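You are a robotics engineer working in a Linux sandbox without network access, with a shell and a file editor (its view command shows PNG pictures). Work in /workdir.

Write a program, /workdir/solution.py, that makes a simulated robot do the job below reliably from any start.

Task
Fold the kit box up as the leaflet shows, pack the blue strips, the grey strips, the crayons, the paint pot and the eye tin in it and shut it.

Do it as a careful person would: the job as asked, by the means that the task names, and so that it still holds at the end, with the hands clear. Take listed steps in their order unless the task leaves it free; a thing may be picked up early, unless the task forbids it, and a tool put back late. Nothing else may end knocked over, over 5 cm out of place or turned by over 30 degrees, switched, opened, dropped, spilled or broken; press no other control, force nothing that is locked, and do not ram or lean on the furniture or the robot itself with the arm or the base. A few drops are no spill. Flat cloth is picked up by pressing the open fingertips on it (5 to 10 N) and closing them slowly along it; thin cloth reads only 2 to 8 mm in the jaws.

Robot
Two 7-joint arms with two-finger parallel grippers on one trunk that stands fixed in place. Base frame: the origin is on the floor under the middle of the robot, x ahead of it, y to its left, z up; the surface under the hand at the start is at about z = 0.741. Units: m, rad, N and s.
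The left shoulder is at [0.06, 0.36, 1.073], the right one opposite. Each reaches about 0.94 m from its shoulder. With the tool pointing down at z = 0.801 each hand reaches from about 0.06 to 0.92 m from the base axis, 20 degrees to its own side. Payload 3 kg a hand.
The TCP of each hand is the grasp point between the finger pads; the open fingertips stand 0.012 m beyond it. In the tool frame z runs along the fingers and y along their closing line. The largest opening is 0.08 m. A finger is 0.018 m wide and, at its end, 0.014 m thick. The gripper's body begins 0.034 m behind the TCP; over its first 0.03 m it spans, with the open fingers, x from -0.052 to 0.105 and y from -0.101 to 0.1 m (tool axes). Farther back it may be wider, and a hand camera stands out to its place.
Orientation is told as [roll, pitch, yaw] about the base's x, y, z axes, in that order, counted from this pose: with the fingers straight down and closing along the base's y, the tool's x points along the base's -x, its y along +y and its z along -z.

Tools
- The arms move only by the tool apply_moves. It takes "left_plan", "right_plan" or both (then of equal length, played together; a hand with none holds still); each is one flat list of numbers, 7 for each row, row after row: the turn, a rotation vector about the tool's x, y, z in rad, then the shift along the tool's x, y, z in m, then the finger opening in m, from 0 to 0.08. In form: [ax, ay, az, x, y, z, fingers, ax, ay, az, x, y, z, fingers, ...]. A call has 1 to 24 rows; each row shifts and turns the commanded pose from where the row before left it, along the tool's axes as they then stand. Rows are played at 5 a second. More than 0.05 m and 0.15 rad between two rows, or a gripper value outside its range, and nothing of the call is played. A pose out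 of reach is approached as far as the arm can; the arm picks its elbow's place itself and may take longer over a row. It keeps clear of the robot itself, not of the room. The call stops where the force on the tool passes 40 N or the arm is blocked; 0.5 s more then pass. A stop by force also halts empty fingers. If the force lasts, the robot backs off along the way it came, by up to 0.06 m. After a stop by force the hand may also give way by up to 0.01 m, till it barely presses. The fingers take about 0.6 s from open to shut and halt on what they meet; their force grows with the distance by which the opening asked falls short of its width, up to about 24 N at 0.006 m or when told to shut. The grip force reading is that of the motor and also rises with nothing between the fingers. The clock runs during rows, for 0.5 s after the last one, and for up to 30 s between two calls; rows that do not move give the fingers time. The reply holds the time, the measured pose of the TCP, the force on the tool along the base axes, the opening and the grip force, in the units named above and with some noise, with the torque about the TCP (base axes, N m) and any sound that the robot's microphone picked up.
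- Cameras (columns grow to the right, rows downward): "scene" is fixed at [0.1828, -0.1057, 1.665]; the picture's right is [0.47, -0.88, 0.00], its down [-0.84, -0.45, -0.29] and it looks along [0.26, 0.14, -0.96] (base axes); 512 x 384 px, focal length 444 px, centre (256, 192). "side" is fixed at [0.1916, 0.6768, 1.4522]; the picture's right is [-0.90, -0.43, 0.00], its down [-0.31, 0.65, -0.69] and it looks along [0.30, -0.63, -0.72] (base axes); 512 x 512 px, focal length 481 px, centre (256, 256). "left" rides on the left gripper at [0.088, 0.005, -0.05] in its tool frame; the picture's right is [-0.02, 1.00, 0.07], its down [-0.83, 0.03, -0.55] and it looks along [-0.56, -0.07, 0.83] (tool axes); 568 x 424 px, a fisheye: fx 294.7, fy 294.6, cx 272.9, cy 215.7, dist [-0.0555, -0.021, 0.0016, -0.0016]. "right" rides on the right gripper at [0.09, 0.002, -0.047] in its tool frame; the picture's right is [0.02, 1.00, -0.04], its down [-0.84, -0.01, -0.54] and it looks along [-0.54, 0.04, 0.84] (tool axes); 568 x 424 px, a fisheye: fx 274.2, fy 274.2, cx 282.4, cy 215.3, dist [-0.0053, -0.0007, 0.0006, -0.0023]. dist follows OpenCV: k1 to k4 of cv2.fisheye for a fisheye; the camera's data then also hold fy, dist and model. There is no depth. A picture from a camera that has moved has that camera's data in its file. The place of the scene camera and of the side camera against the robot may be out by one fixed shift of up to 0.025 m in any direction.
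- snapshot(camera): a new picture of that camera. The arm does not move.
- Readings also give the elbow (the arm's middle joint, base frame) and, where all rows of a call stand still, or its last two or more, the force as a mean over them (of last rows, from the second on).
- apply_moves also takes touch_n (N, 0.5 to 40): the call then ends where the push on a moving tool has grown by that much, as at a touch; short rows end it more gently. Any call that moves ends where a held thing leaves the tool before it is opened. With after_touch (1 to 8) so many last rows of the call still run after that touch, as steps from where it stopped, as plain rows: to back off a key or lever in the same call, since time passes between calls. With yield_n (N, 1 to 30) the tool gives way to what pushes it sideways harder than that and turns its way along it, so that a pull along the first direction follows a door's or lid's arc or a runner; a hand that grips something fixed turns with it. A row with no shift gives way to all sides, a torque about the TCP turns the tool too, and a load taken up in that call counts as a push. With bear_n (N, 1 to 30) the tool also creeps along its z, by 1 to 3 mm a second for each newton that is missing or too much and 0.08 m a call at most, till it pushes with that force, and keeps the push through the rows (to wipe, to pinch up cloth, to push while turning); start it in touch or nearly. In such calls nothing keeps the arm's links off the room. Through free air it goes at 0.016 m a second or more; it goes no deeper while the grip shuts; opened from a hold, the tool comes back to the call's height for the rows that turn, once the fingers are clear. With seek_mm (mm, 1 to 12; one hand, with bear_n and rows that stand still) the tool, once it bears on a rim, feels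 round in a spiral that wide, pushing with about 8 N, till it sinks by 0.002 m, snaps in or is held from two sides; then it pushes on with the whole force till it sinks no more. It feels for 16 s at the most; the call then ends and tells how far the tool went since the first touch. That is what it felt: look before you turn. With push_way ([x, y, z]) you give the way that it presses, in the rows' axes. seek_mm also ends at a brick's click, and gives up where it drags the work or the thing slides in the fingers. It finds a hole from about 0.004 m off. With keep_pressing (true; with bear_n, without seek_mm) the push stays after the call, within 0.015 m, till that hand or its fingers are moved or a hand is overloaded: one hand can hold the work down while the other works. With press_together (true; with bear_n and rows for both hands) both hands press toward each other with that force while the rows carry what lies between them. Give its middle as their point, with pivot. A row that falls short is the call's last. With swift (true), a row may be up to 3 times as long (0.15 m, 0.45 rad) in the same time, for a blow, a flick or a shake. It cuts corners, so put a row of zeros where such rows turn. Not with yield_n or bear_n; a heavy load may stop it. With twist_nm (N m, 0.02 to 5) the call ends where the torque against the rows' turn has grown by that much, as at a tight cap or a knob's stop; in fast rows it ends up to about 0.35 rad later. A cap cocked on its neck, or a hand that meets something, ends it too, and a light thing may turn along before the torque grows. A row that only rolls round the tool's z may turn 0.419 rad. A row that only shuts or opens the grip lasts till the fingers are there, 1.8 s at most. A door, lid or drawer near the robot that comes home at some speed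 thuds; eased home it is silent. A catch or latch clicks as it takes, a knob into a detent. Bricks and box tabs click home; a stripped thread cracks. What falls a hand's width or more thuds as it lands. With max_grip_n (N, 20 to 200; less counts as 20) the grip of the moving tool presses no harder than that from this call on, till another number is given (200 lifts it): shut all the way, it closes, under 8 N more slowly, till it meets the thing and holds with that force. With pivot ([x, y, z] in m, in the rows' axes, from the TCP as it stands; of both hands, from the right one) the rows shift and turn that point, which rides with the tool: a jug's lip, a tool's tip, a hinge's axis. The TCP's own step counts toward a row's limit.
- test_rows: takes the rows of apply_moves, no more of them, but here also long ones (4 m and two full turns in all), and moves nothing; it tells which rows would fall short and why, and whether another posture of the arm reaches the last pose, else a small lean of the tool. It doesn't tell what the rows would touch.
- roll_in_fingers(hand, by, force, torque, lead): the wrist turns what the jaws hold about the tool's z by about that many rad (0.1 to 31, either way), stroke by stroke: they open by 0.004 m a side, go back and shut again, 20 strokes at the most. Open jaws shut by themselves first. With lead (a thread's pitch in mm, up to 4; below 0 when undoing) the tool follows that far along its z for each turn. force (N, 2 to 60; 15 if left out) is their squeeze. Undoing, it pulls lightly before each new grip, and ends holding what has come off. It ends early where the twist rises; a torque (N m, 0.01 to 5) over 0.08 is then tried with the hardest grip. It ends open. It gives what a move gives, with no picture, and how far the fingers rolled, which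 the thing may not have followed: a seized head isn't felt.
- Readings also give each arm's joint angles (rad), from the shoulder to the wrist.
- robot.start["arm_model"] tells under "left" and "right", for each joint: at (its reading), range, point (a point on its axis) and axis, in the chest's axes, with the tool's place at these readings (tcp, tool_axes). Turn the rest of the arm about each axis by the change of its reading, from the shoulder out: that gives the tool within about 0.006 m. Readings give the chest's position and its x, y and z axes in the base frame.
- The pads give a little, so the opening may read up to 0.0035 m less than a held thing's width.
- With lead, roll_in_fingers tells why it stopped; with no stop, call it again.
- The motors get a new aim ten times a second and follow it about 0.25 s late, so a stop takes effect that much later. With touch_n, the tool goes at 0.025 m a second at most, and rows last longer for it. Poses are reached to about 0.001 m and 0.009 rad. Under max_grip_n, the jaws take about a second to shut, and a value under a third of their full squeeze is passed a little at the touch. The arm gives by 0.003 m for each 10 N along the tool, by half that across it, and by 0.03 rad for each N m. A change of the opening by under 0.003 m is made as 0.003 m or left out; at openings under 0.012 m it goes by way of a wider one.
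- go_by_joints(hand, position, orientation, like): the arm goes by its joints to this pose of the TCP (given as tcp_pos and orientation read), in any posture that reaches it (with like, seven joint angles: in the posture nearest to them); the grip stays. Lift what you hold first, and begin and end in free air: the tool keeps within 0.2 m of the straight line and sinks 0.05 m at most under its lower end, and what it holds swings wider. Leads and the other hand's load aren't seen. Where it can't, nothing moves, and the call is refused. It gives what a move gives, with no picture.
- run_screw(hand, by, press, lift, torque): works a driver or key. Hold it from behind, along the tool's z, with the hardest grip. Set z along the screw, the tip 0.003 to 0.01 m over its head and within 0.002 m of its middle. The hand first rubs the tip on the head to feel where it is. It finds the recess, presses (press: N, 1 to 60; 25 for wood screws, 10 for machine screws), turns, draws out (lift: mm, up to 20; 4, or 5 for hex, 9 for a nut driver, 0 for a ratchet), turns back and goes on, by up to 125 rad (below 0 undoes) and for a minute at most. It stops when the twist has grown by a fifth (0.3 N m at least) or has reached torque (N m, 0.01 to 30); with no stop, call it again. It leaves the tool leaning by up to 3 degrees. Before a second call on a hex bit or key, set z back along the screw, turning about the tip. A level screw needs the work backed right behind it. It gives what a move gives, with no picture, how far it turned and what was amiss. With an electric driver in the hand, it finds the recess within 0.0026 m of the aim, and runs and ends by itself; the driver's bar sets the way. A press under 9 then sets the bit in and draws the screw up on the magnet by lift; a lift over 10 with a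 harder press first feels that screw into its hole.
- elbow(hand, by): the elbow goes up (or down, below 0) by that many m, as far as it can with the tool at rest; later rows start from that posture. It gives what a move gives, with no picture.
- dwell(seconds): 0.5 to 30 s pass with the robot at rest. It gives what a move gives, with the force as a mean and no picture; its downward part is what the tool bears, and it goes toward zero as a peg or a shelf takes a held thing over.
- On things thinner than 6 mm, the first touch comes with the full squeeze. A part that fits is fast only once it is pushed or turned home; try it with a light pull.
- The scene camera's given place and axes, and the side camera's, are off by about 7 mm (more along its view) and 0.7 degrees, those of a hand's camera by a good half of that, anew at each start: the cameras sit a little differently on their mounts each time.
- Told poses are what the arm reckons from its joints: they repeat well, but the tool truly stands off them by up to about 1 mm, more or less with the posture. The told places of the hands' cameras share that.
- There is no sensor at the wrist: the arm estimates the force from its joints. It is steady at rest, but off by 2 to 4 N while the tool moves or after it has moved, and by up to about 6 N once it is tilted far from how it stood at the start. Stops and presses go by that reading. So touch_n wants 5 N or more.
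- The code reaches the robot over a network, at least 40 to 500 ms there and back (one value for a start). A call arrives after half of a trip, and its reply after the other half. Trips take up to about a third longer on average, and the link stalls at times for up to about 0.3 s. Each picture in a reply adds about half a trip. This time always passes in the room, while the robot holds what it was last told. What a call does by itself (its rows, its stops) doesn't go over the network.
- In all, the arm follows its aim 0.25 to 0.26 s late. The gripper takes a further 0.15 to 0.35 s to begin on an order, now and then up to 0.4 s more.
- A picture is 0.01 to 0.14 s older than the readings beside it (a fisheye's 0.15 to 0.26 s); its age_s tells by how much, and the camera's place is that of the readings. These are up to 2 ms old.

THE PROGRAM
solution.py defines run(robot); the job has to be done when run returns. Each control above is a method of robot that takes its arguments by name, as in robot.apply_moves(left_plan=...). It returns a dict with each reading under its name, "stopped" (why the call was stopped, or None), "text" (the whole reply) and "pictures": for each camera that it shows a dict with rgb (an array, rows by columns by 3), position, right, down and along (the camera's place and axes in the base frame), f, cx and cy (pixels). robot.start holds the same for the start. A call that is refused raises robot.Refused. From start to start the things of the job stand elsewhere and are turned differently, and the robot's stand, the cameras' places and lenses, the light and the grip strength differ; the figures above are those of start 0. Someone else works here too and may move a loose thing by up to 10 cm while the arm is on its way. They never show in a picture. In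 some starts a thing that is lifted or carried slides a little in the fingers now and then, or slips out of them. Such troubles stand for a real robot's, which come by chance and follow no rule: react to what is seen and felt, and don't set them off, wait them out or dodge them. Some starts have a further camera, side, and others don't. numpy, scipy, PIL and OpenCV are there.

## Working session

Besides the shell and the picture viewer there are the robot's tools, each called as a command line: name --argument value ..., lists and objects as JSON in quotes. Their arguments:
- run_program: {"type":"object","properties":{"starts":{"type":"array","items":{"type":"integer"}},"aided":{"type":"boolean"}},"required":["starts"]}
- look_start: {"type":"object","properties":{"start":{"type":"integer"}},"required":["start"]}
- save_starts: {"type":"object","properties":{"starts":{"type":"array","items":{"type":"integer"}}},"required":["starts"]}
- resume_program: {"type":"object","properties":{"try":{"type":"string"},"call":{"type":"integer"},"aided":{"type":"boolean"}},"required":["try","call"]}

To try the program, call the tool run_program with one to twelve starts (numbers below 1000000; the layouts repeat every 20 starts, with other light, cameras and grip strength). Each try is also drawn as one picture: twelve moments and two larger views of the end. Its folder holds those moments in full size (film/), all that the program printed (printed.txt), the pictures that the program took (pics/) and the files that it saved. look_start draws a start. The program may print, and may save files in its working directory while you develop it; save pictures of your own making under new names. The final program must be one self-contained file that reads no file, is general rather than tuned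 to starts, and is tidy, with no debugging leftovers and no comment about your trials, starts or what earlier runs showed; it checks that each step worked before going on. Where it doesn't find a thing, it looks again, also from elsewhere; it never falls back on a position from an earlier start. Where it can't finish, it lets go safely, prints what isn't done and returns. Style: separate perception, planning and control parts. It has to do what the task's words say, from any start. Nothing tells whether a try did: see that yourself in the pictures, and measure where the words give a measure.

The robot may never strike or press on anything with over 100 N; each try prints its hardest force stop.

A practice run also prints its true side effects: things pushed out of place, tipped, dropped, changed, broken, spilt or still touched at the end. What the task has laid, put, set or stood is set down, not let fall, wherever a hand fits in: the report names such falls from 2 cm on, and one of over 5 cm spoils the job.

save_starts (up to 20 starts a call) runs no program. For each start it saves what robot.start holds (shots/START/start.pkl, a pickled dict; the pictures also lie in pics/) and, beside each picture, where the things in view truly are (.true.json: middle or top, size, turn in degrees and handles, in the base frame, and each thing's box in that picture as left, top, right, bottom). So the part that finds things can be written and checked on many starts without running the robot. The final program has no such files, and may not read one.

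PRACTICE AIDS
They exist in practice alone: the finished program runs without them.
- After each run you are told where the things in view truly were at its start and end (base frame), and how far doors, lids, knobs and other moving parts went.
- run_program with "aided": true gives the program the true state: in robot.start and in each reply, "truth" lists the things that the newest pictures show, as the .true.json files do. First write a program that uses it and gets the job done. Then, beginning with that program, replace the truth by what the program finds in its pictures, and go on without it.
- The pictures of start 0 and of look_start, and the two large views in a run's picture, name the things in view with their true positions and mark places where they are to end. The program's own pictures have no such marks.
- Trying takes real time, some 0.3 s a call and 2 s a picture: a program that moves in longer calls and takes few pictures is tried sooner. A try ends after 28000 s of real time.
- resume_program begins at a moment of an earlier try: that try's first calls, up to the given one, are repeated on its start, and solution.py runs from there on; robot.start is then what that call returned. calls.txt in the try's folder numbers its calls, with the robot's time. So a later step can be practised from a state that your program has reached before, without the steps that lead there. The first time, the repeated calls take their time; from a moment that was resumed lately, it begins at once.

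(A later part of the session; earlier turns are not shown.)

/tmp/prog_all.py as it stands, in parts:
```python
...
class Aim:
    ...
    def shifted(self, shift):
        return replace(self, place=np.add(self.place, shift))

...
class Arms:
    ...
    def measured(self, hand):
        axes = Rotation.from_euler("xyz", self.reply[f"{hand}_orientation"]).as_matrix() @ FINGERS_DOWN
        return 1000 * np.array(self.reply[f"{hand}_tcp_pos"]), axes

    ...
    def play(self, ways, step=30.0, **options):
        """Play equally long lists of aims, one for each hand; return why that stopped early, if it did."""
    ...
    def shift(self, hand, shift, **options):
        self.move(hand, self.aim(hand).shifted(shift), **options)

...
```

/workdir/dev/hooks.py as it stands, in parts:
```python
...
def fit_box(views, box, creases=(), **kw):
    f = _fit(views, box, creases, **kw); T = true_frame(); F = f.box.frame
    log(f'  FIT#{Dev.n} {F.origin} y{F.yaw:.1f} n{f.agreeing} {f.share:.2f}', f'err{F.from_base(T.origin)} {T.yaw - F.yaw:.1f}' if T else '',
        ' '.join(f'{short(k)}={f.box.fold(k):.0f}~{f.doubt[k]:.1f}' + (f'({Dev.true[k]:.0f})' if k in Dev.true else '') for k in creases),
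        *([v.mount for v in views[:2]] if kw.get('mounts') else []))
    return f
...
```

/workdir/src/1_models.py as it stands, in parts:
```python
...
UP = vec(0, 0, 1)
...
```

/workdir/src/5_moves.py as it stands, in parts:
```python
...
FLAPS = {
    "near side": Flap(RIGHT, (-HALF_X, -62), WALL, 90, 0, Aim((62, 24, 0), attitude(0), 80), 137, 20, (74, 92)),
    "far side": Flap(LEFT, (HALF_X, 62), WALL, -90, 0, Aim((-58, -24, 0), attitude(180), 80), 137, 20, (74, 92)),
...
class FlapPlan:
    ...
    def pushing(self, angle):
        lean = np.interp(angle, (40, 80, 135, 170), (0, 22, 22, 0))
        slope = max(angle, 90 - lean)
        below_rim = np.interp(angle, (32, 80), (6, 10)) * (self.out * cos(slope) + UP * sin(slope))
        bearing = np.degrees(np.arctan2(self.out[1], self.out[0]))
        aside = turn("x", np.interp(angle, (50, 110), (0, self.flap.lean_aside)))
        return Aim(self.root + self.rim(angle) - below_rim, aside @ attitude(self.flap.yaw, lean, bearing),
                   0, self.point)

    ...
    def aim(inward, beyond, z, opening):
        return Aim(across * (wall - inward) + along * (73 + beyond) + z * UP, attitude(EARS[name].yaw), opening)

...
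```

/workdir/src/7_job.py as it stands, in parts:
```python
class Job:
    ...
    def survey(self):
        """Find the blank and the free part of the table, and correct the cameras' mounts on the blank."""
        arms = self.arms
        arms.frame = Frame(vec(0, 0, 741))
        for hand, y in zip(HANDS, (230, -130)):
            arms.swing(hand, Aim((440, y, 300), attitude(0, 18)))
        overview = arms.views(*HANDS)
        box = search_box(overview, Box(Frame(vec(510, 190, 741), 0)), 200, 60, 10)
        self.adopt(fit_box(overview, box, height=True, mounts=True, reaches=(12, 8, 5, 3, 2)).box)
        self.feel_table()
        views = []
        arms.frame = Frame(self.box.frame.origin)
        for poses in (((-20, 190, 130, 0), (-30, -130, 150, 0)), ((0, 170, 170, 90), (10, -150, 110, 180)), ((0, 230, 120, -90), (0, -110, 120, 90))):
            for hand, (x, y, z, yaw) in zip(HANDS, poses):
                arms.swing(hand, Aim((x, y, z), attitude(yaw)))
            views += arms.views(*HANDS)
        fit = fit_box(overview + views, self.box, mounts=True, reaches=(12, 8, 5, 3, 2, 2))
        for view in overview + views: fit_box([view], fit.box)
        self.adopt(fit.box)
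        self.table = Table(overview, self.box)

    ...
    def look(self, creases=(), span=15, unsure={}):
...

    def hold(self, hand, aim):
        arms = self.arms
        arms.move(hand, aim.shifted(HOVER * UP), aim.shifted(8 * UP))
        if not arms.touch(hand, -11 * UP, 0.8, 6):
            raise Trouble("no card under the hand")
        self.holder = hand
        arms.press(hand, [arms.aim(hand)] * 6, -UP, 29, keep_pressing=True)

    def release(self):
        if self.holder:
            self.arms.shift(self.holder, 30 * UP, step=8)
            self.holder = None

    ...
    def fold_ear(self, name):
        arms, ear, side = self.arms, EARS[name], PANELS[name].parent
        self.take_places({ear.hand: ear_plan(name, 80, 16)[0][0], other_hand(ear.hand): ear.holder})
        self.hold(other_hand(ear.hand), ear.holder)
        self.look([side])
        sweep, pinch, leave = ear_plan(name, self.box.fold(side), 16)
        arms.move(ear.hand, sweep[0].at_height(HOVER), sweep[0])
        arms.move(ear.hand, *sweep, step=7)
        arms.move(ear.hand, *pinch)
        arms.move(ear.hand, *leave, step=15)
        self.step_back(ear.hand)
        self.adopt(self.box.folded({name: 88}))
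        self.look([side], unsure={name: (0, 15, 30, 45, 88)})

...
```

```bash
cd /workdir && ./lg 049_start11 | sed -n '1,400p' | cut -c1-190
```

```text
049_start11
== 0 survey call 0 t=0.0
#1 swing<survey | l[440.1,230.0,300.1] F[-2,-1,1] g80.1 | box[522, 119, 6] y-11
#2 swing<survey | r[440.2,-130.3,300.1] F[0,-1,1] g80.1
  FIT#5 [521.4 115.7 756.1] y-10.5 n613 0.92 err[-0.   3.3 -9.6] -0.5  [ 3.6 -0.9  4.4  0.2 -0.3  0.2  0. ] [-3.2  0.8 -0.8 -0.  -0.3 -0.3  0. ]
#6 feel_table<survey | l[-1.3,204.6,21.9] F[-2,-2,1] g30.3 | r[-1.8,-84.0,21.9] F[0,0,1] g30.4
#7 touch<feel_table | l[-1.0,204.7,2.2] F[-1,0,-1] g30.3
#8 touch<feel_table | l[-1.1,205.6,-6.1] F[0,0,2] g30.3 | touch
#9 touch<feel_table | r[-1.5,-83.8,3.0] F[0,0,1] g30.4
#10 touch<feel_table | r[-1.4,-83.8,-6.4] F[1,0,2] g30.4 | touch
#11 rise<feel_table | l[-41.8,205.4,152.8] F[0,-1,-1] g80.1 | r[-41.6,-84.4,152.8] F[0,0,0] g80.1
#12 swing<survey | l[-20.0,190.1,129.6] F[-1,-2,-1] g80.1
#13 swing<survey | r[-29.8,-129.8,150.2] F[0,0,-1] g80.1
#17 swing<survey | l[0.1,170.4,170.3] F[-1,-1,1] g80.1
#18 swing<survey | r[10.7,-150.0,109.8] F[0,-1,1] g80.1
#22 swing<survey | l[-0.3,230.6,120.1] F[0,-2,0] g80.1
#23 swing<survey | r[-0.2,-110.1,120.1] F[1,-2,-1] g80.1
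  FIT#26 [522.8 118.2 746.9] y-10.7 n2109 0.91 err[ 0.2 -0.1 -0.4] -0.3  [ 4.5 -4.5 14.1 -0.1 -0.2  0.2  0. ] [-1.6  0.2  7.1  0.1 -0.2 -0.3  0.3]
  FIT#26 [522.6 118.3 746.9] y-10.4 n353 0.96 err[ 0.4 -0.2 -0.4] -0.6 
  FIT#26 [522.4 118.2 746.9] y-10.5 n276 0.84 err[ 0.6 -0.1 -0.4] -0.5 
  FIT#26 [522.8 117.7 746.9] y-10.7 n271 0.98 err[ 0.1  0.4 -0.4] -0.3 
  FIT#26 [522.9 118.2 746.9] y-10.8 n290 0.95 err[ 0.2 -0.2 -0.4] -0.2 
  FIT#26 [522.4 118.2 746.9] y-10.7 n213 0.98 err[ 0.6 -0.1 -0.4] -0.3 
  FIT#26 [522.9 117.9 746.9] y-10.6 n219 0.94 err[ 0.1  0.1 -0.4] -0.4 
  FIT#26 [522.6 118.2 746.9] y-10.7 n305 0.97 err[ 0.5 -0.1 -0.4] -0.3 
  FIT#26 [523.  118.5 746.9] y-10.7 n252 0.93 err[ 0.1 -0.5 -0.4] -0.3 
== 1 place_blank call 26 t=68.9
  GOAL [455.  145.  746.9] 0 edge 268 0.1
#27 drag<place_blank | l[0.0,204.1,7.2] F[-1,0,2] g29.8 | r[0.5,-84.5,6.8] F[1,0,0] g30.1
#28 touch<drag | l[-0.4,204.6,3.0] F[-1,0,0] g29.8 | touch
#29 touch<drag | r[0.1,-84.9,3.1] F[-1,-1,2] g30.1 | touch
#30 drag<place_blank | l[-78.6,212.4,2.7] F[4,-1,6] g29.8 | r[-39.1,-72.7,3.0] F[2,-1,7] g30.1 | box[-45, 8, 0] y7
#31 rise<drag | l[-55.0,205.9,150.5] F[1,0,-2] g80.1 | r[-47.7,-82.4,149.2] F[0,-1,0] g79.7
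#32 rise<drag | l[-54.0,206.6,153.6] F[-2,0,0] g80.1 | r[-46.2,-81.5,153.8] F[-1,-1,0] g79.7
  FIT#35 [479.9 134.  746.9] y-4.0 n562 0.95 err[ 0.1 -0.  -0.4] 0.0 
#36 drag<place_blank | l[0.5,204.6,7.6] F[-1,-1,-1] g29.9 | r[-0.3,-84.7,7.6] F[-1,-1,2] g29.8
#37 touch<drag | l[0.1,204.9,3.0] F[-1,0,-1] g29.9 | touch
#38 touch<drag | r[-0.5,-84.5,3.1] F[0,-1,2] g29.6 | touch
#39 drag<place_blank | l[-47.1,215.7,3.0] F[2,0,4] g29.9 | r[-22.6,-73.9,3.0] F[2,-1,7] g29.8 | box[-27, 9, 0] y4
#40 rise<drag | l[-49.0,208.5,151.0] F[-3,-1,-1] g80.1 | r[-45.3,-82.4,149.4] F[0,-1,0] g80.1
  FIT#43 [454.  145.2 746.9] y0.2 n605 0.97 err[ 0.  -0.2 -0.4] -0.2 
== 2 near_side call 43 t=105.6
#44 take_places<fold_flap | l[-46.7,207.5,124.2] F[0,-2,-1] g80.1 | r[-43.1,-171.2,125.4] F[1,2,0] g80.1
#45 swing<take_places | l[31.3,134.1,124.7] F[-1,0,-1] g80.1
#46 swing<take_places | r[-63.8,-172.3,124.9] F[-2,-1,1] g80.1
  FIT#49 [453.8 145.7 746.9] y0.1 n469 0.94 err[ 0.2 -0.7 -0.4] -0.1 
#50 hold<fold_flap | l[61.4,24.2,7.9] F[-1,-2,-1] g80.1
#51 touch<hold | l[61.3,24.0,2.8] F[-2,-2,-1] g80.1 | touch
#52 press<hold | l[61.5,23.8,2.5] F[-9,2,28] g79.9
#53 lift_flap<fold_flap | r[-149.3,-62.2,7.9] F[1,-1,1] g0.0
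#54 lift_flap<fold_flap | r[-148.6,-61.4,2.0] F[0,-1,1] g0.0
#55 touch<lift_flap | r[-140.8,-62.1,1.7] F[0,0,1] g0.0 | touch
#56 shift<lift_flap | r[-140.9,-62.1,1.7] F[0,0,1] g0.0
#57 touch<lift_flap | r[-141.8,-61.5,0.1] F[0,0,0] g0.0 | touch
#58 press<lift_flap | r[-130.9,-62.5,25.1] F[-6,-3,-2] g0.0 | ns=32 | box[3, -2, 0] y-0
#59 lift_flap<fold_flap | r[-146.4,-60.9,4.9] F[0,0,2] g0.0 | ns=10
#60 lift_flap<fold_flap | r[-144.5,-61.0,1.4] F[-1,0,0] g0.0
#61 touch<lift_flap | r[-137.3,-61.3,1.3] F[-2,0,0] g0.0 | touch
#62 press<lift_flap | r[-127.7,-61.3,20.6] F[-11,-1,0] g0.0 | ns=36
#63 lift_flap<fold_flap | r[-82.8,-60.8,33.1] F[-4,1,0] g0.0 | ns=103
#64 fold_flap<g | r[-64.0,-61.3,24.1] F[-7,1,1] g0.0 | ns=135
#66 fold_flap<g | r[-105.8,-62.1,79.4] F[0,0,1] g0.0 | ns=80
#67 step_back<fold_flap | r[-64.2,-171.1,125.2] F[-1,0,0] g80.1
  FIT#70 [456.1 144.5 746.9] y0.3 n158 0.62 err[ 0.9 -0.5 -0.4] 0.7 
  FIT#70 [457.6 144.6 746.9] y0.6 n231 0.92 err[-0.6 -0.6 -0.4] 0.4 ns=80~0.4(80)
== 3 far_side call 70 t=174.7
#71 shift<release | l[58.0,25.3,21.0] F[-2,-1,-1] g80.1 | box[-3, -1, 0] y-1
#72 shift<release | l[58.1,24.2,31.9] F[-2,0,-2] g80.1
#73 take_places<fold_flap | l[58.1,172.2,124.6] F[-2,-1,-1] g80.1 | r[-68.9,-170.4,125.0] F[0,1,0] g80.1
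#74 swing<take_places | l[64.5,171.5,125.0] F[-2,0,-1] g80.1
#75 swing<take_places | r[-28.9,-134.0,124.7] F[-1,0,1] g80.1
  FIT#78 [455.4 144.  746.9] y0.2 n497 0.94 err[-0.4  0.  -0.4] -0.2 
#79 hold<fold_flap | r[-57.8,-24.7,7.4] F[1,0,1] g80.1
#80 touch<hold | r[-57.8,-24.9,2.9] F[0,0,1] g80.1 | touch
#81 press<hold | r[-57.6,-24.7,2.7] F[-4,-10,28] g80.1
#82 lift_flap<fold_flap | l[148.1,63.0,8.2] F[-1,-1,1] g0.0
#83 lift_flap<fold_flap | l[148.1,62.5,1.7] F[-2,1,0] g0.0
#84 touch<lift_flap | l[141.5,62.0,1.8] F[1,-1,-1] g0.0 | touch
#85 shift<lift_flap | l[142.5,62.1,1.0] F[0,-2,-1] g0.0
#86 touch<lift_flap | l[141.8,62.1,0.3] F[0,-2,-1] g0.0 | touch
#87 press<lift_flap | l[132.2,64.1,26.1] F[6,2,-2] g0.0 | fs=33 | box[-1, 2, 0] y1
#88 lift_flap<fold_flap | l[146.8,60.2,4.1] F[-2,-1,2] g0.0 | fs=11
#89 lift_flap<fold_flap | l[145.2,61.5,1.7] F[0,-2,0] g0.0
#90 touch<lift_flap | l[139.0,61.9,1.9] F[2,-1,0] g0.0 | touch
#91 press<lift_flap | l[128.2,62.9,21.5] F[6,0,1] g0.0 | fs=39
#92 lift_flap<fold_flap | l[84.7,62.1,33.2] F[4,0,-1] g0.0 | fs=102
#93 fold_flap<g | l[66.1,61.9,24.3] F[3,1,0] g0.0 | fs=135
#95 fold_flap<g | l[106.9,62.1,79.3] F[-1,-1,1] g0.0 | fs=80
#96 step_back<fold_flap | l[64.5,171.5,125.1] F[-1,0,-1] g79.7
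  FIT#99 [456.2 147.2 746.9] y1.3 n240 0.86 err[-2.2 -0.1 -0.4] -0.3 
  FIT#99 [454.8 147.  746.9] y0.9 n264 0.95 err[-0.8 -0.  -0.4] 0.1 fs=81~0.4(80)
== 4 far_back_ear call 99 t=248.4
#100 shift<release | r[-57.9,-27.1,20.4] F[0,0,0] g80.1
#101 shift<release | r[-57.5,-27.9,32.8] F[1,-1,-1] g80.1
#102 take_places<fold_ear | l[67.6,234.7,124.6] F[0,1,0] g79.7 | r[-58.1,-219.3,126.1] F[-1,0,0] g80.1
#103 swing<take_places | l[57.1,235.2,124.7] F[-2,0,1] g79.7
#104 swing<take_places | r[0.1,-220.6,124.5] F[-1,0,2] g80.1
#105 hold<fold_ear | r[-0.1,-109.5,8.0] F[0,0,1] g80.1
#106 touch<hold | r[0.3,-109.1,2.8] F[-1,0,2] g80.1 | touch
#107 press<hold | r[0.3,-108.9,2.6] F[-5,-7,30] g80.1
  FIT#110 [454.5 146.2 746.9] y0.8 n263 0.87 err[-0.5 -0.2 -0.4] 0.2 fs=80~0.4(80)
#111 fold_ear<g | l[114.3,124.3,23.0] F[-1,-1,-1] g0.0
#112 fold_ear<g | l[77.4,43.3,37.0] F[0,1,0] g49.6 | fbe=139 fs=77
#113 fold_ear<g | l[77.5,42.7,37.3] F[1,-1,1] g15.6 | fbe=163 fs=87
#114 fold_ear<g | l[76.2,96.9,80.6] F[0,0,0] g49.6 | fbe=87 fs=77
#115 step_back<fold_ear | l[57.1,234.6,125.4] F[-1,-2,-1] g79.7
  FIT#118 [454.6 146.2 746.9] y0.8 n238 0.79 err[-0.6 -0.2 -0.4] 0.2 
  FIT#118 [454.4 146.2 746.9] y0.8 n289 0.91 err[-0.4 -0.2 -0.4] 0.2 fs=77~0.4(77)
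== 5 near_back_ear call 118 t=280.2
#119 shift<release | r[0.7,-109.3,21.5] F[-1,0,-1] g80.1
#120 shift<release | r[1.0,-107.9,32.0] F[-1,0,-1] g80.1
#121 take_places<fold_ear | l[57.5,365.6,125.4] F[-1,-2,0] g79.7 | r[0.9,-107.6,124.7] F[0,-1,1] g80.1
#122 swing<take_places | l[14.6,366.2,124.6] F[-3,-1,0] g79.7
#123 swing<take_places | r[-58.0,15.2,125.0] F[1,-1,0] g80.1
#124 hold<fold_ear | l[29.2,254.9,10.9] F[-4,-1,2] g59.7
#125 touch<hold | l[29.4,256.2,6.2] F[-3,-1,1] g59.7 | touch
#126 press<hold | l[29.4,256.2,5.7] F[-9,-2,28] g59.7
  FIT#129 [454.1 146.3 746.9] y0.8 n223 0.57 err[-0.1 -0.3 -0.4] 0.2 ns=81~0.3(80)
#130 fold_ear<g | r[-113.3,125.3,23.6] F[-1,-1,0] g0.0
#131 fold_ear<g | r[-77.0,42.9,36.9] F[0,1,1] g49.6 | nbe=139 ns=79
#132 fold_ear<g | r[-77.5,42.8,37.4] F[0,0,1] g15.8 | nbe=163 ns=86
#133 fold_ear<g | r[-75.5,96.9,80.4] F[0,0,0] g49.8 | nbe=88 ns=77
#134 step_back<fold_ear | r[-57.9,14.6,124.7] F[0,0,1] g79.7
  FIT#137 [453.2 146.7 746.9] y0.7 n183 0.47 err[ 0.8 -0.8 -0.4] 0.3 
  FIT#137 [454.1 146.4 746.9] y0.9 n241 0.62 err[-0.1 -0.4 -0.4] 0.1 ns=78~0.4(77)
== 6 far_front_ear call 137 t=314.3
#138 shift<release | l[30.7,255.6,26.5] F[-3,1,1] g59.7
#139 shift<release | l[29.9,256.3,36.4] F[-1,0,0] g59.7
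#140 take_places<fold_ear | l[29.6,255.6,125.5] F[-1,-1,1] g79.7 | r[-57.4,-235.1,124.4] F[0,0,0] g79.7
#141 swing<take_places | l[-5.8,220.0,125.0] F[-1,1,0] g79.7
#142 swing<take_places | r[57.2,-235.2,124.6] F[0,0,1] g79.7
#143 hold<fold_ear | l[-13.0,109.4,7.5] F[-2,-1,0] g79.7
#144 touch<hold | l[-12.4,109.6,3.0] F[-2,-1,1] g79.7 | touch
#145 press<hold | l[-12.4,109.5,2.8] F[-4,2,29] g79.6
  FIT#148 [454.5 146.7 746.9] y1.0 n194 0.86 err[-0.5 -0.7 -0.4] 0.0 fs=77~0.4(77)
#149 fold_ear<g | r[117.1,-124.9,23.5] F[0,0,1] g0.0
#150 fold_ear<g | r[78.0,-43.3,37.7] F[0,-2,0] g50.3 | ffe=140 fs=79
#151 fold_ear<g | r[78.7,-43.0,37.2] F[-1,-2,1] g15.0 | ffe=164 fs=86
#152 fold_ear<g | r[78.6,-97.0,80.1] F[-1,-1,0] g50.0 | ffe=91 fs=77
#153 step_back<fold_ear | r[57.2,-235.1,125.0] F[1,0,1] g80.1
  FIT#156 [454.3 146.8 746.9] y1.0 n190 0.84 err[-0.3 -0.8 -0.4] 0.0 
  FIT#156 [454.4 146.9 746.9] y1.0 n216 0.87 err[-0.4 -0.9 -0.4] 0.0 fs=78~0.4(77)
== 7 near_front_ear call 156 t=354.1
#157 shift<release | l[-13.0,109.5,23.1] F[1,0,0] g79.7
#158 shift<release | l[-12.4,109.1,32.9] F[-1,0,-1] g79.7
#159 take_places<fold_ear | l[-11.4,220.2,125.7] F[-2,0,-1] g79.7 | r[57.7,-235.0,124.8] F[-1,-1,1] g80.1
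#160 swing<take_places | l[-5.6,220.1,125.0] F[-2,-2,-1] g79.7
#161 swing<take_places | r[-57.4,-235.4,124.9] F[0,0,0] g80.1
#162 hold<fold_ear | l[-13.0,109.9,7.3] F[-1,0,0] g79.7
#163 touch<hold | l[-12.5,109.9,3.0] F[-1,0,1] g79.7 | touch
#164 press<hold | l[-12.5,109.9,2.7] F[-5,4,29] g79.7
  FIT#167 [454.3 147.2 746.9] y1.0 n205 0.90 err[-0.3 -1.2 -0.4] -0.0 ns=77~0.4(77)
#168 fold_ear<g | r[-117.8,-124.6,23.6] F[-2,-2,1] g0.0
#169 fold_ear<g | r[-77.8,-43.3,36.7] F[0,-2,1] g49.6 | nfe=141
#170 fold_ear<g | r[-77.9,-42.3,37.2] F[-2,-1,2] g16.0 | nfe=164 ns=86
#171 fold_ear<g | r[-79.0,-97.0,79.7] F[-1,0,-1] g50.0 | nfe=89 ns=77
#172 step_back<fold_ear | r[-56.6,-234.0,124.9] F[0,0,1] g79.9
  FIT#175 [454.2 147.4 746.9] y1.1 n185 0.79 err[-0.3 -1.4 -0.4] -0.1 
  FIT#175 [454.3 147.4 746.9] y1.1 n213 0.83 err[-0.4 -1.4 -0.4] -0.1 ns=76~0.4(77)
== 8 fold_front call 175 t=386.5
#176 shift<release | l[-12.2,109.8,23.4] F[-1,-1,-2] g79.7
#177 shift<release | l[-12.4,109.7,33.3] F[-3,-1,0] g79.7
#178 take_places<fold_front | l[-12.8,219.9,125.9] F[0,0,0] g79.7 | r[-57.8,-234.8,124.7] F[0,-1,1] g79.9
#179 swing<take_places | l[-6.1,220.2,125.2] F[-2,0,-1] g79.7
#180 swing<take_places | r[0.1,-170.0,125.3] F[0,-2,1] g79.9
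#181 hold<fold_front | l[-11.8,110.2,7.1] F[-1,0,0] g79.7
#182 touch<hold | l[-11.3,110.1,3.0] F[0,-1,0] g79.7 | touch
#183 press<hold | l[-11.2,110.1,2.6] F[-4,4,28] g79.7
  FIT#186 [454.2 146.3 746.9] y1.0 n187 0.75 err[-0.2 -0.3 -0.4] -0.0 
#187 fold_front | r[-1.4,-196.7,8.9] F[1,0,0] g61.9
#188 fold_front | r[-0.2,-196.7,2.0] F[0,-2,2] g61.9
#189 touch<fold_front | r[-0.6,-190.0,1.8] F[0,-3,1] g61.9 | touch
#190 shift<fold_front | r[-0.3,-190.5,2.1] F[-1,-1,1] g61.9
#191 touch<fold_front | r[-0.9,-189.9,-0.0] F[0,-1,3] g61.9 | touch
#192 press<fold_front | r[1.9,-186.8,16.5] F[2,-10,2] g62.1 | FW=4 IW=9 WT=9
#193 fold_front | r[7.3,-176.1,42.1] F[2,-5,2] g62.1 | FW=7 IW=34 WT=21
#194 fold_front | r[21.9,-167.2,67.6] F[3,-3,0] g61.7 | FW=28 IW=37 WT=25
#195 fold_front | r[40.1,-93.4,73.9] F[2,-2,4] g61.9 | FW=84 WT=28
#199 push<fold_front | r[50.1,-75.2,68.4] F[-2,-4,3] g55.4 | ffe=109 FW=94 WT=31
#200 push<fold_front | r[50.7,-68.0,65.3] F[-3,-8,6] g41.0 | ffe=102 IW=43
#201 push<fold_front | r[51.6,-65.1,59.5] F[-4,-12,13] g40.1 | IW=59 WT=25
#202 push<fold_front | r[52.0,-64.2,56.2] F[-7,-16,33] g39.8 | fs=79 IW=65
#203 push<fold_front | r[53.5,-64.1,56.5] F[1,-2,5] g41.5 | FW=92 IW=60 WT=29 | box[3, 1, 0] y1 | STOP the force on the tool passed its limit at 45 N
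FAILED stopped in row 2 (right hand): the force on the tool passed its limit at 45 N (the readings are from after the stop); the commanded pose is now the measured one
== end 203 432.3 {'fbe': 87, 'fs': 80, 'ffe': 101, 'FW': 92, 'nbe': 88, 'ns': 77, 'nfe': 89, 'IW': 60, 'WT': 29}
```

```bash
cd /workdir && ./lg 049_start8 | tail -25 | cut -c1-190; ls runs | tr '\n' ' '
```

```text
#133 fold_ear<g | r[-76.5,97.1,79.5] F[1,0,0] g50.3 | nbe=87 ns=77
#134 step_back<fold_ear | r[-57.7,14.9,123.9] F[0,-1,0] g79.9
  FIT#137 [471.5 231.6 740.8] y0.7 n195 0.54 err[ 2.5 -0.6 -0.3] 0.3 
  FIT#137 [474.  231.3 740.8] y1.2 n222 0.61 err[-0.  -0.3 -0.3] -0.2 ns=76~0.4(77)
== 6 far_front_ear call 137 t=321.9
#138 shift<release | l[29.5,256.5,26.4] F[1,3,0] g59.8
#139 shift<release | l[28.7,256.5,35.5] F[1,2,-1] g59.8
#140 take_places<fold_ear | l[29.6,257.1,125.1] F[1,2,-2] g79.9 | r[-58.2,-235.1,125.6] F[0,-1,0] g79.9
#141 swing<take_places | l[-5.9,219.7,125.0] F[0,2,1] g79.9
#142 swing<take_places | r[57.6,-235.0,125.5] F[0,0,-1] g79.9
#143 hold<fold_ear | l[-12.0,110.1,8.2] F[1,1,0] g79.9
#144 touch<hold | l[-12.1,109.9,2.9] F[0,1,0] g79.9 | touch
#145 press<hold | l[-12.1,109.9,2.6] F[-5,5,30] g79.9
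  FIT#148 [473.6 232.2 740.8] y1.2 n214 0.90 err[ 0.4 -0.2 -0.3] -0.2 fs=78~0.4(78)
#149 fold_ear<g | r[115.2,-125.2,23.5] F[0,-1,-1] g0.0
#150 fold_ear<g | r[77.6,-43.7,36.6] F[2,-1,0] g50.3 | ffe=139
#151 fold_ear<g | r[78.5,-43.1,37.2] F[3,0,-1] g13.3 | ffe=166 fs=88
#152 fold_ear<g | r[78.0,-97.0,80.1] F[1,0,0] g50.3 | ffe=89 fs=77
#153 step_back<fold_ear | r[57.1,-233.9,124.4] F[1,-1,0] g79.9
  FIT#156 [473.9 232.  740.8] y1.2 n195 0.83 err[ 0.1 -1.  -0.3] -0.2 
  FIT#156 [473.7 232.1 740.8] y1.2 n208 0.84 err[ 0.2 -1.1 -0.3] -0.2 fs=77~0.4(77)
== 7 near_front_ear call 156 t=363.1
#157 shift<release | l[-11.8,109.4,2.9] F[0,0,0] g79.9 | STOP the force on the tool passed its limit at 40 N
FAILED stopped in row 2 (left hand): the force on the tool passed its limit at 40 N (the readings are from after the stop); the commanded pose is now the measured one
== end 157 365.3 {'fs': 77, 'ffe': 89, 'fbe': 88, 'ns': 77, 'nbe': 87}
002_start0 003_start0 004_start0 005_start0 006_start0 007_start0 008_start0 009_start0 010_start0 011_start0 012_start0 013_start0 014_start0 015_start0 016_start0 017_start0 018_start0 019_start0 020_start15 020_start3 020_start4 021_start0 022_start0 023_start0 024_start0 025_start0 026_start0 027_start0 028_start0 029_start0 030_start0 031_start0 032_start0 033_start0 034_start0 035_start0 036_start0 037_start0 038_start0 039_start0 040_start0 041_start0 042_start0 043_start0 044_start0 045_start3 046_start11 046_start16 046_start3 046_start8 047_start11 047_start8 048_start8 049_start11 049_start8 
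```

```bash
cd /workdir && for r in 030 031 032 035; do echo "--- $r"; ls runs/${r}_start0 | tr '\n' ' '; echo; cat runs/${r}_start0/log.txt 2>/dev/null | cut -c1-170 | tail -32; done
```

```text
--- 030
calls.txt film film.png joints.txt log.txt pics printed.txt solution.py 
#65 sweep | r [ 77.1 -89.3  37.7] F[-2.7 -1.7  2.6] g50.3 | rfe=83 rs=82
#66 in | r [ 77.3 -43.4  37.5] F[-3.2 -0.7  0.1] g50.3 | rfe=139 rs=78
#67 pinch | r [ 76.9 -42.9  37.8] F[-2.2 -1.2  0.8] g15.6 | rfe=163 rs=88
#68 out | r [ 77.9 -97.4  72. ] F[ 0.9 -2.2  1.7] g50.3 | rfe=90 rs=79
#69  | r [-116.3 -125.3   21.7] F[-2.2 -0.5  3.1] g0.0 | 
#70 sweep | r [-77.4 -88.8  37.8] F[-1.2 -1.5  1.2] g50.3 | lfe=84 ls=82
#71 in | r [-77.6 -43.7  37.9] F[-1.2 -1.5  1.2] g50.3 | lfe=138 ls=78
#72 pinch | r [-77.8 -43.   37.7] F[-2.4 -0.9  1.4] g16.0 | lfe=162 ls=87
#73 out | r [-77.5 -97.   72.7] F[ 1.4 -0.3  0.2] g49.9 | lfe=90 ls=78
#74  | r [ -44.2 -189.2   85.6] F[-0.7 -1.3  1.6] g0.0 | 
#75 snap right None | 
#76  | r [  -0.5 -196.9    7.9] F[-1.1  0.4  1.4] g61.6 | 
#77  | r [   0.1 -196.9    2.1] F[-1.2 -0.3  2.1] g61.6 | 
#78 edge | r [  -0.5 -188.9    2.1] F[-0.7 -2.   1.5] g61.6 |  | STOP row 12 (right hand): touch
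#79  | r [  -1.  -189.     2.3] F[-1.7 -1.3  1. ] g61.6 | 
#80 table | r [  -1.  -190.1    0.4] F[-1.3 -1.8  0.4] g61.6 |  | STOP row 10 (right hand): touch
#81 lift | r [   1.3 -186.3   16.7] F[ -2.3 -10.9   1.3] g61.2 | fw=5 iw=8 wt=8
[ -45.50043903 -179.05475923    0.24715125] [  45.3079132  -173.47331262   14.59903015]
#82 rise | r [   7.3 -175.8   42.4] F[ 1.3 -3.4  0.2] g62.0 ERR[1.  2.6 1.4] 0.6 | fw=8 iw=21 wt=32 | box[ 1. -0.  1.] y1 t0
#83 rise | r [  21.8 -166.4   67. ] F[ 1.2 -3.3  1.9] g61.6 ERR[-1.2  1.5 -1. ] 0.4 | fw=26 iw=19 wt=44
#84 upright | r [ 41.6 -94.8  74. ] F[ 0.7 -1.2  3.9] g61.6 | fw=79 wt=51
#85 snap side None | 
#86 roll | r [ 49.8 -75.9  69.5] F[-1.9 -2.4  2.3] g55.4 ERR[-2.2 -0.4 -0.5] 0.5 | fw=92 iw=17 rfe=105 rs=80
#87 roll | r [ 52.4 -67.2  66.6] F[-1.9 -4.6  4.8] g41.3 | iw=20 rfe=103
#88 roll | r [ 53.7 -63.9  58.7] F[-3.9 -4.6  8. ] g41.3 ERR[ 1.7 -1.4  2.7] 0.2 | iw=39 wt=46
#89 roll | r [ 54.4 -62.4  54. ] F[-6.2 -7.8 21.6] g40.6 ERR[ 2.4  0.1 10. ] 0.8 | iw=53 rfe=101 rs=82 wt=41
#90 roll | r [ 55.9 -62.6  47.5] F[-4.7 -4.4 28.1] g41.3 ERR[ 3.9  1.9 13.5] 1.5 | iw=79 rfe=98 wt=28
#91 roll | r [ 53.9 -64.7  30.6] F[-2.   1.2  6.1] g29.3 ERR[1.9 1.8 2.6] 0.7 | fw=88 iw=92 rfe=89 rs=85 wt=49
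#92 roll | r [ 53.4 -69.1  28.5] F[-1.6  2.7  1. ] g20.7 | iw=107 | STOP row 2 (right hand): the held thing left the tool; the commanded pose is now the measured one
#93 roll | r [ 52.9 -72.4  24.4] F[-1.8  3.2  4.2] g13.7 ERR[0.9 0.6 1.4] 0.5 | fw=90 iw=120 rs=88 wt=52
#94 roll | r [ 52.5 -73.   23.4] F[-2.4  1.3  3.1] g9.7 | iw=122 wt=55 | box[ 1. -1.  1.] y1 t0
#95 snap right None | 
--- 031
calls.txt film film.png joints.txt log.txt pics printed.txt solution.py 
chest axes: [[1.0, 0.0, 0.0005], [0.0, 1.0, 0.0002], [-0.0005, -0.0002, 1.0]]
#94 roll | r [ 52.5 -72.4  23.1] F[-3.1  2.2  3.4] g9.7 | wt=56
t: 259.1
left_tcp_pos: [0.4503, 0.3164, 0.7556]
left_orientation: [0.0, -0.003, 0.016]
left_force: [-1.6, 4.0, 26.4]
left_mean force: [-2.11, 4.95, 26.88]
left_still pressing with: 28
left_ft_torque: [-0.15, 0.16, 0.19]
left_grip_width: 0.08
left_finger_force: 0.1
left_joint angles: [-1.058, 0.691, 0.906, 2.555, -1.381, 0.536, 1.084]
left_elbow: [0.235, 0.5379, 1.284]
right_tcp_pos: [0.5177, 0.1345, 0.776]
right_orientation: [0.002, -0.258, -3.129]
right_force: [-3.1, 2.2, 3.4]
right_mean force: [-2.36, 3.17, 3.71]
right_ft_torque: [0.29, -0.27, 0.07]
right_grip_width: 0.0097
right_finger_force: 9.9
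right_joint angles: [0.143, 1.155, 0.867, 1.44, -0.696, 1.112, -2.04]
right_elbow: [0.3589, -0.2538, 1.1519]
right joints allow a turn about the tool's z of: [4.712, -1.745]
chest position: [-0.0004, -0.0002, 1.0731]
chest axes: [[1.0, 0.0, 0.0005], [0.0, 1.0, 0.0002], [-0.0005, -0.0002, 1.0]]
#95  | r [ 52.8 -73.8  22.4] F[-1.6  0.   3.7] g40.6 | fw=88 iw=107 wt=46
#96  | r [ 51.6 -73.8  79.3] F[-2.4 -3.7  2.5] g40.6 | fw=51 iw=66 rfe=88 rs=81 wt=29
#97 dwell | r [ 51.7 -73.5  79.4] F[-2.9 -3.6  2.6] g40.6 | 
#98 snap right None | 
#99 snap left None | 
#100 snap side None | 
[{'name': 'kit box', 'centre': [0.461, 0.206, 0.742], 'size': [0.163, 0.153, 0.003], 'yaw': 1.0, 'tilt': 0, 'foot_top_z': [0.741, 0.744]}, {'name': 'blue strips', 'centre
--- 032
calls.txt film film.png joints.txt log.txt pics printed.txt solution.py 
#93 roll | r [ 52.1 -67.7  29. ] F[-0.9  1.8  1.7] g20.7 | fw=89 iw=107 lbe=92 rbe=95 rfe=90 rs=87 wt=48 | box[0. 1. 1.] y1 t0 | STOP row 1 (right hand): the held thing l
#94 roll | r [ 52.4 -70.6  18.2] F[-2.2  1.8  4.7] g20.7 | iw=116 wt=50
#95 roll | r [ 52.7 -71.4  15. ] F[-1.8  1.3  4.4] g20.7 | iw=118
#96 roll | r [ 52.3 -72.2  13.9] F[-2.3  1.7  3.8] g16.4 | fw=90 iw=121 wt=52
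#97 roll | r [ 52.  -73.2  13.5] F[-2.6  3.4  1.4] g13.3 ERR[ 0.  -0.2 -1.5] 0.2 | wt=54 | box[0. 0. 1.] y1 t0
#98 roll | r [ 52.  -73.   12.8] F[-2.4  2.4  4.2] g12.9 | 
#99 roll | r [ 52.2 -72.9  12.4] F[-3.4  1.1  7.5] g12.9 | wt=56
#100 roll | r [ 52.4 -73.   12.3] F[-4.7 -0.4 10.4] g12.9 ERR[ 0.4 -0.   3.3] 0.4 | 
#101 roll | r [ 52.4 -72.7  12.2] F[-4.6  0.3 10.1] g10.1 ERR[0.4 0.3 3.2] 0.6 | wt=58
 2.3
right_joint angles: [0.147, 1.169, 0.855, 1.438, -0.703, 1.087, -2.039]
right_elbow: [0.3602, -0.2531, 1.1462]
right joints allow a turn about the tool's z of: [4.712, -1.745]
chest position: [-0.0006, -0.0003, 1.073]
chest axes: [[1.0, 0.0, 0.0007], [0.0, 1.0, 0.0002], [-0.0007, -0.0002, 1.0]]
#102  | r [ 52.8 -74.   12.7] F[-1.7 -0.3  3.8] g40.2 | iw=110 wt=50
#103  | r [ 51.4 -73.2  79.3] F[ 0.1 -2.4 -0.4] g40.2 | fw=52 iw=71 rfe=87 rs=81 wt=31
#104 dwell | r [ 51.4 -73.   79.2] F[ 0.1 -2.5 -0.4] g40.2 | 
#105 snap right None | 
#106 snap side None | 
--- 035
calls.txt film film.png joints.txt log.txt pics printed.txt solution.py 
#106  | r [ 41.4 -71.6   8.1] F[-7.6 -4.9 30.6] g12.5 | fw=90 iw=91 lbe=92 rbe=95 rfe=90 rs=89 wt=90 | box[-1.  0.  1.] y0 t0 | SND heard: click, click
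   tab 90.5 89.6 91.0 Y -70.0 z 0.5 0.9
#107 dwell | r [ 41.6 -71.6   8.1] F[-6.9 -4.4 30.1] g12.5 | 
   tab 90.5 89.6 90.9 Y -69.9 z 0.5 0.6
#108  | r [ 41.6 -71.5   8.1] F[-6.8 -4.3 30.1] g12.5 | 
   tab 90.5 89.7 90.9 Y -70.0 z 0.5 0.0
#109  | r [ 42.9 -70.9   8. ] F[-3.9 -0.3  6.4] g12.1 | wt=88 | box[0. 1. 1.] y1 t0 | STOP row 5 (right hand): the force on the tool passed its limit at 41 N (the reading
   tab 89.4 88.0 91.1 Y -68.7 z 0.8 0.1
-0.0001, -0.0002, 1.073]
chest axes: [[1.0, 0.0, 0.0002], [0.0, 1.0, 0.0001], [-0.0002, -0.0001, 1.0]]
stops so far: 1, the hardest at 41 N
stopped in row 5 (right hand): the force on the tool passed its limit at 41 N (the readings are from after the stop); the commanded pose is now the measured one
#110  | r [ 39.7 -73.2  28.8] F[-3.2 -0.6  0.9] g12.1 | 
   tab 89.4 87.9 91.3 Y -68.8 z 0.8 0.0
#111  | r [ 40.6 -73.1  30.1] F[-3.1 -0.8  0.8] g40.2 | 
   tab 89.4 87.9 91.3 Y -68.8 z 0.8 0.1
#112  | r [ 40.4 -73.2  90.8] F[-1.2 -1.2  1.8] g40.2 | 
   tab 89.4 87.9 91.3 Y -68.8 z 0.8 0.1
#113 dwell | r [ 40.3 -73.   90.5] F[-1.1 -1.1  2. ] g40.2 | 
#114 snap right None | 
#115 snap side None | 
```

```bash
cd /workdir && ls runs/049_start11 runs/049_start11/film; cat dev/arm.py
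```

```text
runs/049_start11:
calls.txt
film
film.png
joints.txt
log.txt
look005.pkl
look016.pkl
look021.pkl
look026.pkl
look035.pkl
look043.pkl
look049.pkl
look070.pkl
look078.pkl
look099.pkl
look110.pkl
look118.pkl
look129.pkl
look137.pkl
look148.pkl
look156.pkl
look167.pkl
look175.pkl
look186.pkl
look198.pkl
pics
printed.txt
solution.py
state00.pkl
state01.pkl
state02.pkl
state03.pkl
state04.pkl
state05.pkl
state06.pkl
state07.pkl
state08.pkl

runs/049_start11/film:
00_0s.png
01_18s.png
02_45s.png
03_65s.png
04_102s.png
05_123s.png
06_168s.png
07_198s.png
08_256s.png
09_307s.png
10_385s.png
11_432s.png
import numpy as np, pickle
from scipy.spatial.transform import Rotation as Rot
M=pickle.load(open('/workdir/shots/0/start.pkl','rb'))['arm_model']; CH=np.array([0,0,1.0731])
D=np.pi/180; R0=np.diag([-1.,1,-1])
def rot(ax,d): return Rot.from_euler(ax,d,degrees=True).as_matrix()
def ori(yaw,lean=0,toward=0): return rot('z',toward)@rot('y',lean)@rot('z',yaw-toward)@R0
def rod(a,t):
    K=np.array([[0,-a[2],a[1]],[a[2],0,-a[0]],[-a[1],a[0],0]]); return np.eye(3)+np.sin(t)*K+(1-np.cos(t))*K@K
def fk(h,q):
    m=M[h]; R=np.eye(3); t=np.zeros(3); P=[];X=[]
    for i in range(7):
        p=np.array(m['point'][i]); a=np.array(m['axis'][i]); a=a/np.linalg.norm(a)
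        P.append(R@p+t+CH); X.append(R@a); Q=rod(a,q[i]-m['at'][i]); t=t+R@(p-Q@p); R=R@Q
    return np.array(P),np.array(X),R@np.array(m['tcp'])+t+CH,R@np.array(m['tool_axes']).T
def swivel(h,q):
    P=fk(h,q)[0]; w=P[4]-P[0]; w/=np.linalg.norm(w); u=np.array([0,0,1.])-w*w[2]; u/=np.linalg.norm(u); e=P[3]-P[0]
    return np.arctan2(e@np.cross(u,w)*(1 if h=='left' else -1),e@u)/D
def ik(h,p,R,q,sw=None):
    q=np.array(q,float)
    for _ in range(200):
        P,X,t,Q=fk(h,q); e=np.r_[p-t,Rot.from_matrix(R@Q.T).as_rotvec()*.3]; J=np.c_[np.cross(X,t-P),X*.3].T
        if sw is not None:
            s=swivel(h,q); J=np.r_[J,[[(swivel(h,q+np.eye(7)[i]*1e-4)-s)*D*1e4*.1 if i<4 else 0 for i in range(7)]]]; e=np.r_[e,(sw-s)*D*.1]
        if np.linalg.norm(e)<1e-4: return q
        d=J.T@np.linalg.solve(J@J.T+1e-5*np.eye(len(e)),e); q+=d*min(1,.25/np.abs(d).max())
    return q*np.nan
def limit(h,q):
    r=np.array(M[h]['range']); m=np.minimum(q-r[:,0],r[:,1]-q); return m.min(),int(m.argmin())+1
def spheres(h,q):
    P,X,t,R=fk(h,q); s=X[5]*(-1 if h=='left' else 1); d=X[4]*(-1 if h=='left' else 1); z=R[:,2]; W=P[4]
    caps=[(P[0],P[2],.06),(P[3]-.06*X[3],P[3]+.06*X[3],.06),(W-.33*d,W-.21*d,.058),(W-.2*d+.06*s,W+.085*s,.035),(W,W+.075*s,.052),(W,t-.207*z,.05),(t-.135*z,t-.25*z,.047)]
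    return np.array([[*(a+(b-a)*k),r,i] for i,(a,b,r) in enumerate(caps) for k in np.linspace(0,1,8)])
def gap(ql,qr):
    a,b=spheres('left',ql),spheres('right',qr); d=np.linalg.norm(a[:,None,:3]-b[None,:,:3],axis=2)-a[:,None,3]-b[None,:,3]
    i,j=np.unravel_index(d.argmin(),d.shape); return d.min()*1000,int(a[i,4]),int(b[j,4])
def boxes(g):
    B=[(-21,21,-101,101,-55,-34),(-31,31,-101,101,-100,-55),(-52,-30,-15,15,-85,-45),(80,112,-16,18,-85,-49),(30,85,-5,7,-100,-65),(-44,44,-44,44,-150,-100)]
    for s in (1,-1):
        for w,z0,z1 in ((14,-6,12),(20,-15,-6),(26,-34,-15)): B.append((-9.5,9.5,*sorted((s*g/2,s*(g/2+w))),z0,z1))
    return np.array(B,float).reshape(-1,3,2)
def hand_sdf(P,p,R,g):
    L=(P-p)@R*1000; B=boxes(g); q=np.abs(L[:,None]-B.mean(2))-(B[:,:,1]-B[:,:,0])/2
    return np.linalg.norm(np.maximum(q,0),axis=2)+np.minimum(q.max(2),0)
def hand_pts(p,R,g):
    o=[]
    for b in boxes(g):
        G=np.stack(np.meshgrid(*[np.linspace(lo,hi,int((hi-lo)/8)+2) for lo,hi in b]),-1).reshape(-1,3)
        o.append(G[((G==b[:,0])|(G==b[:,1])).sum(1)>=2])
    return p+np.concatenate(o)@R.T/1000
def hands(a,b): return min(hand_sdf(hand_pts(*a),*b).min(),hand_sdf(hand_pts(*b),*a).min())
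Q0={'left':[-.3,.5,.9,2.3,-.6,.8,0],'right':[.2,.8,.9,1.9,-.7,.9,0]}
def check(tag,l,r,o=(0.48,0.2,0.7413),yaw=0,sws=((0,0),(25,25),(45,45),(60,60))):
    B=rot('z',yaw); W={}
    for h,(p,R,g) in (('left',l),('right',r)): W[h]=(np.array(o)+B@np.array(p)/1000-B@R[:,2]*.012,B@R,g)
    out=[f'{tag}: hands {hands(W["left"],W["right"]):.0f}']
    for sw in sws:
        q={h:ik(h,*W[h][:2],Q0[h],s) for h,s in zip(W,sw)}
        if np.isnan(q['left']).any() or np.isnan(q['right']).any(): out.append(f'{sw} unreach'); continue
        out.append(f"{sw} gap %.0f(%d%d)"%gap(q['left'],q['right'])+''.join(' %s%.2f@%d'%(h[0],*limit(h,q[h])) for h in q if limit(h,q[h])[0]<.25))
    print(' | '.join(out))
def selfgap(h,q):
    a=spheres(h,q); a=a[a[:,4]>=3]; P,X,_,_=fk(h,q)
    b=np.array([P[0]+X[1]*k for k in np.linspace(-.065,.065,5)]+[P[0]-[0,0,k] for k in np.linspace(0,.3,7)]+[P[0]+(P[2]-P[0])*k for k in (.2,.4)])
    return (np.linalg.norm(a[:,None,:3]-b,axis=2)-a[:,None,3]-.06).min()*1000
```

```bash
cd /workdir && grep -E "(ls|rs)=1[3-6][0-9]" runs/0[012]*/log.txt | cut -c1-200 | head -20; grep -l -E "s=15[0-9]" runs/0[012]*/log.txt runs/0[012]*/printed.txt; grep -n -E "15[23]" runs/01[5-9]*/log.txt | cut -c1-220 | head
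```

```text
runs/017_start0/log.txt:#21 to 150 | l [-11.5  61.9  31.2] F[-2.3  1.7 12.2] g80.0 ERR[-3.2 -0.1  1.4] 0.8 | lbe=-10 lfe=-10 ls=140
runs/017_start0/log.txt:#24 to 160 | l [-9.2 61.4 28.9] F[-4.9  0.8 15.6] g80.0 ERR[-4.1 -0.6  2.8] 0.9 | lbe=-21 lfe=-21 ls=145 | box[4. 2. 1.] y-3 t0
runs/017_start0/log.txt:#25 to 170 | l [-6.6 61.6 24.4] F[-0.7  2.4 22.8] g79.6 ERR[-3.6 -0.4  5.1] 1.1 | lbe=-48 lfe=-48 ls=153
runs/025_start0/log.txt:#37 over | l [67.7 61.6 25.7] F[0.5 0.7 3.9] g0.0 ERR[-0.7 -0.8  2.4] 0.1 | ls=14 rs=132
runs/025_start0/log.txt:#38 dwell | ls=14 rs=133 | box[0. 2. 1.] y1 t0
runs/026_start0/log.txt:#39 over | l [65.9 61.1 25.9] F[ 2.5 -0.2  2. ] g0.0 ERR[-0.9 -1.1  3.2] 0.3 | rs=133
runs/026_start0/log.txt:#40 dwell | rs=134 | box[-1.  3.  1.] y1 t0
runs/028_start0/log.txt:#23 over | r [-63.3 -61.5  25.4] F[-8.   1.8  2.4] g0.0 ERR[1.4 1.2 1.9] 0.3 | ls=135
runs/028_start0/log.txt:#41 over | l [66.1 60.  23.7] F[ 7.9 -0.8  1.5] g0.0 ERR[-0.7 -1.5  1. ] 0.4 | rs=135
runs/029_start0/log.txt:#50 sweep | l [-78.2  89.   38.1] F[-6.   3.2  3.3] g48.4 ERR[-1.7  0.   1.1] 0.3 | lfe=-3 ls=136 | box[ 9. -1.  1.] y-2 t0
runs/029_start0/log.txt:#51 in | l [-78.9  44.5  37.7] F[-2.6  5.3  4.2] g49.1 ERR[-0.9  1.5  0.7] 0.6 | lbe=-9 lfe=-9 ls=138
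runs/017_start0/log.txt
runs/017_start0/log.txt:25:#25 to 170 | l [-6.6 61.6 24.4] F[-0.7  2.4 22.8] g79.6 ERR[-3.6 -0.4  5.1] 1.1 | lbe=-48 lfe=-48 ls=153
```

```bash
cd /workdir && cut -c1-200 runs/017_start0/log.txt | tail -22
```

```text
#7  | l [-91.   61.3  67.3] F[ 1.1  0.2 -0.5] g80.0 | ls=23 | box[0. 0. 1.] y-2 t0
#8  | l [-90.8  61.8  22.4] F[1.2 0.1 1.5] g80.0 | ls=23
#9 to 45 | l [-79.1  62.6  33.4] F[-2.7  0.  -1. ] g80.0 ERR[-1.7  0.6 -1.2] 0.2 | ls=36 | box[1. 0. 1.] y-2 t0
#10 to 60 | l [-71.2  62.2  40.7] F[-2.1  3.5  0.8] g80.0 ERR[-3.3  0.2 -1.7] 0.4 | ls=49 | box[2. 1. 1.] y-2 t0
#11 to 75 | l [-59.6  61.7  46.2] F[-3.8  0.5  1.1] g80.0 ERR[-2.8 -0.3 -1.3] 0.4 | ls=65
#12 to 90 | l [-46.2  61.2  47.9] F[-1.8 -0.8  0.5] g80.0 ERR[-2.6 -0.8 -0.6] 0.3 | ls=81
#13 to 40 | l [-81.2  61.6  31.2] F[1.2 0.9 0.5] g80.0 | ls=40
#14 to 120 | l [-25.3  61.2  43.1] F[-2.6  0.8  0.3] g80.0 ERR[-1.9 -0.8 -0.8] 0.3 | ls=113 | box[3. 2. 1.] y-3 t0
#15 to 50 | l [-75.4  62.   36.6] F[-0.8 -0.2 -0.7] g80.0 | ls=57 | box[3. 2. 1.] y-2 t0
#16 to 120 | l [-25.5  61.4  43.1] F[-0.8 -1.6  1.9] g80.0 ERR[-2.1 -0.6 -0.8] 0.2 | ls=112
#17 dwell | ls=112 | box[3. 2. 1.] y-3 t0
#18 to 50 | l [-75.7  61.4  37. ] F[ 0.9 -0.3  0.5] g80.0 | ls=66
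#19 dwell | ls=66
#20 to 135 | l [-17.1  61.9  36.5] F[-1.5  0.5  1.9] g80.0 ERR[-2.2 -0.1 -1.3] 0.3 | ls=128
#21 to 150 | l [-11.5  61.9  31.2] F[-2.3  1.7 12.2] g80.0 ERR[-3.2 -0.1  1.4] 0.8 | lbe=-10 lfe=-10 ls=140
#22 to 60 | l [-69.   61.7  41.7] F[0.  0.  0.7] g80.0 | ls=76
#24 to 160 | l [-9.2 61.4 28.9] F[-4.9  0.8 15.6] g80.0 ERR[-4.1 -0.6  2.8] 0.9 | lbe=-21 lfe=-21 ls=145 | box[4. 2. 1.] y-3 t0
#25 to 170 | l [-6.6 61.6 24.4] F[-0.7  2.4 22.8] g79.6 ERR[-3.6 -0.4  5.1] 1.1 | lbe=-48 lfe=-48 ls=153
#27 to 70 | l [-62.   61.8  45.4] F[1.1 1.8 0. ] g80.0 ERR[-1.4 -0.2 -0.7] 0.2 | lbe=-30 lfe=-30 ls=86 | box[4. 3. 1.] y-3 t0
#28 dwell | lbe=-30 lfe=-30 ls=86
#29 dwell | lbe=-30 lfe=-30 ls=86
#30 snap side s | lbe=-30 lfe=-30 ls=86
```

```bash
cd /workdir && python3 - <<'E'
import re
p='src/5_moves.py'; s=open(p).read()
s=s.replace('80), 137, 20, (74, 92))','80), 151, 20, (84, 92))').replace('(40, 80, 135, 170), (0, 22, 22, 0)','(40, 80, 150, 165), (0, 22, 22, 0)')
open(p,'w').write(s)
p='src/7_job.py'; s=open(p).read()
s=s.replace('''            self.arms.shift(self.holder, 30 * UP, step=8)
''','''            self.arms.play({self.holder: [self.arms.aim(self.holder).shifted(24 * UP)]}, 12)
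            self.arms.sent[self.holder] = self.arms.measured(self.holder)
''').replace('def hold(self, hand, aim):','def hold(self, hand, aim, force=29):').replace('-UP, 29, keep','-UP, force, keep').replace('ear.holder)\n        self.look([side])','ear.holder, 20)\n        self.look([side])')
s=s.replace("        for view in overview + views: fit_box([view], fit.box)\n","")
open(p,'w').write(s)
E
./mk 049_start11 2 until=pack
```

```text
resume 049_start11 call 43 near_side
```

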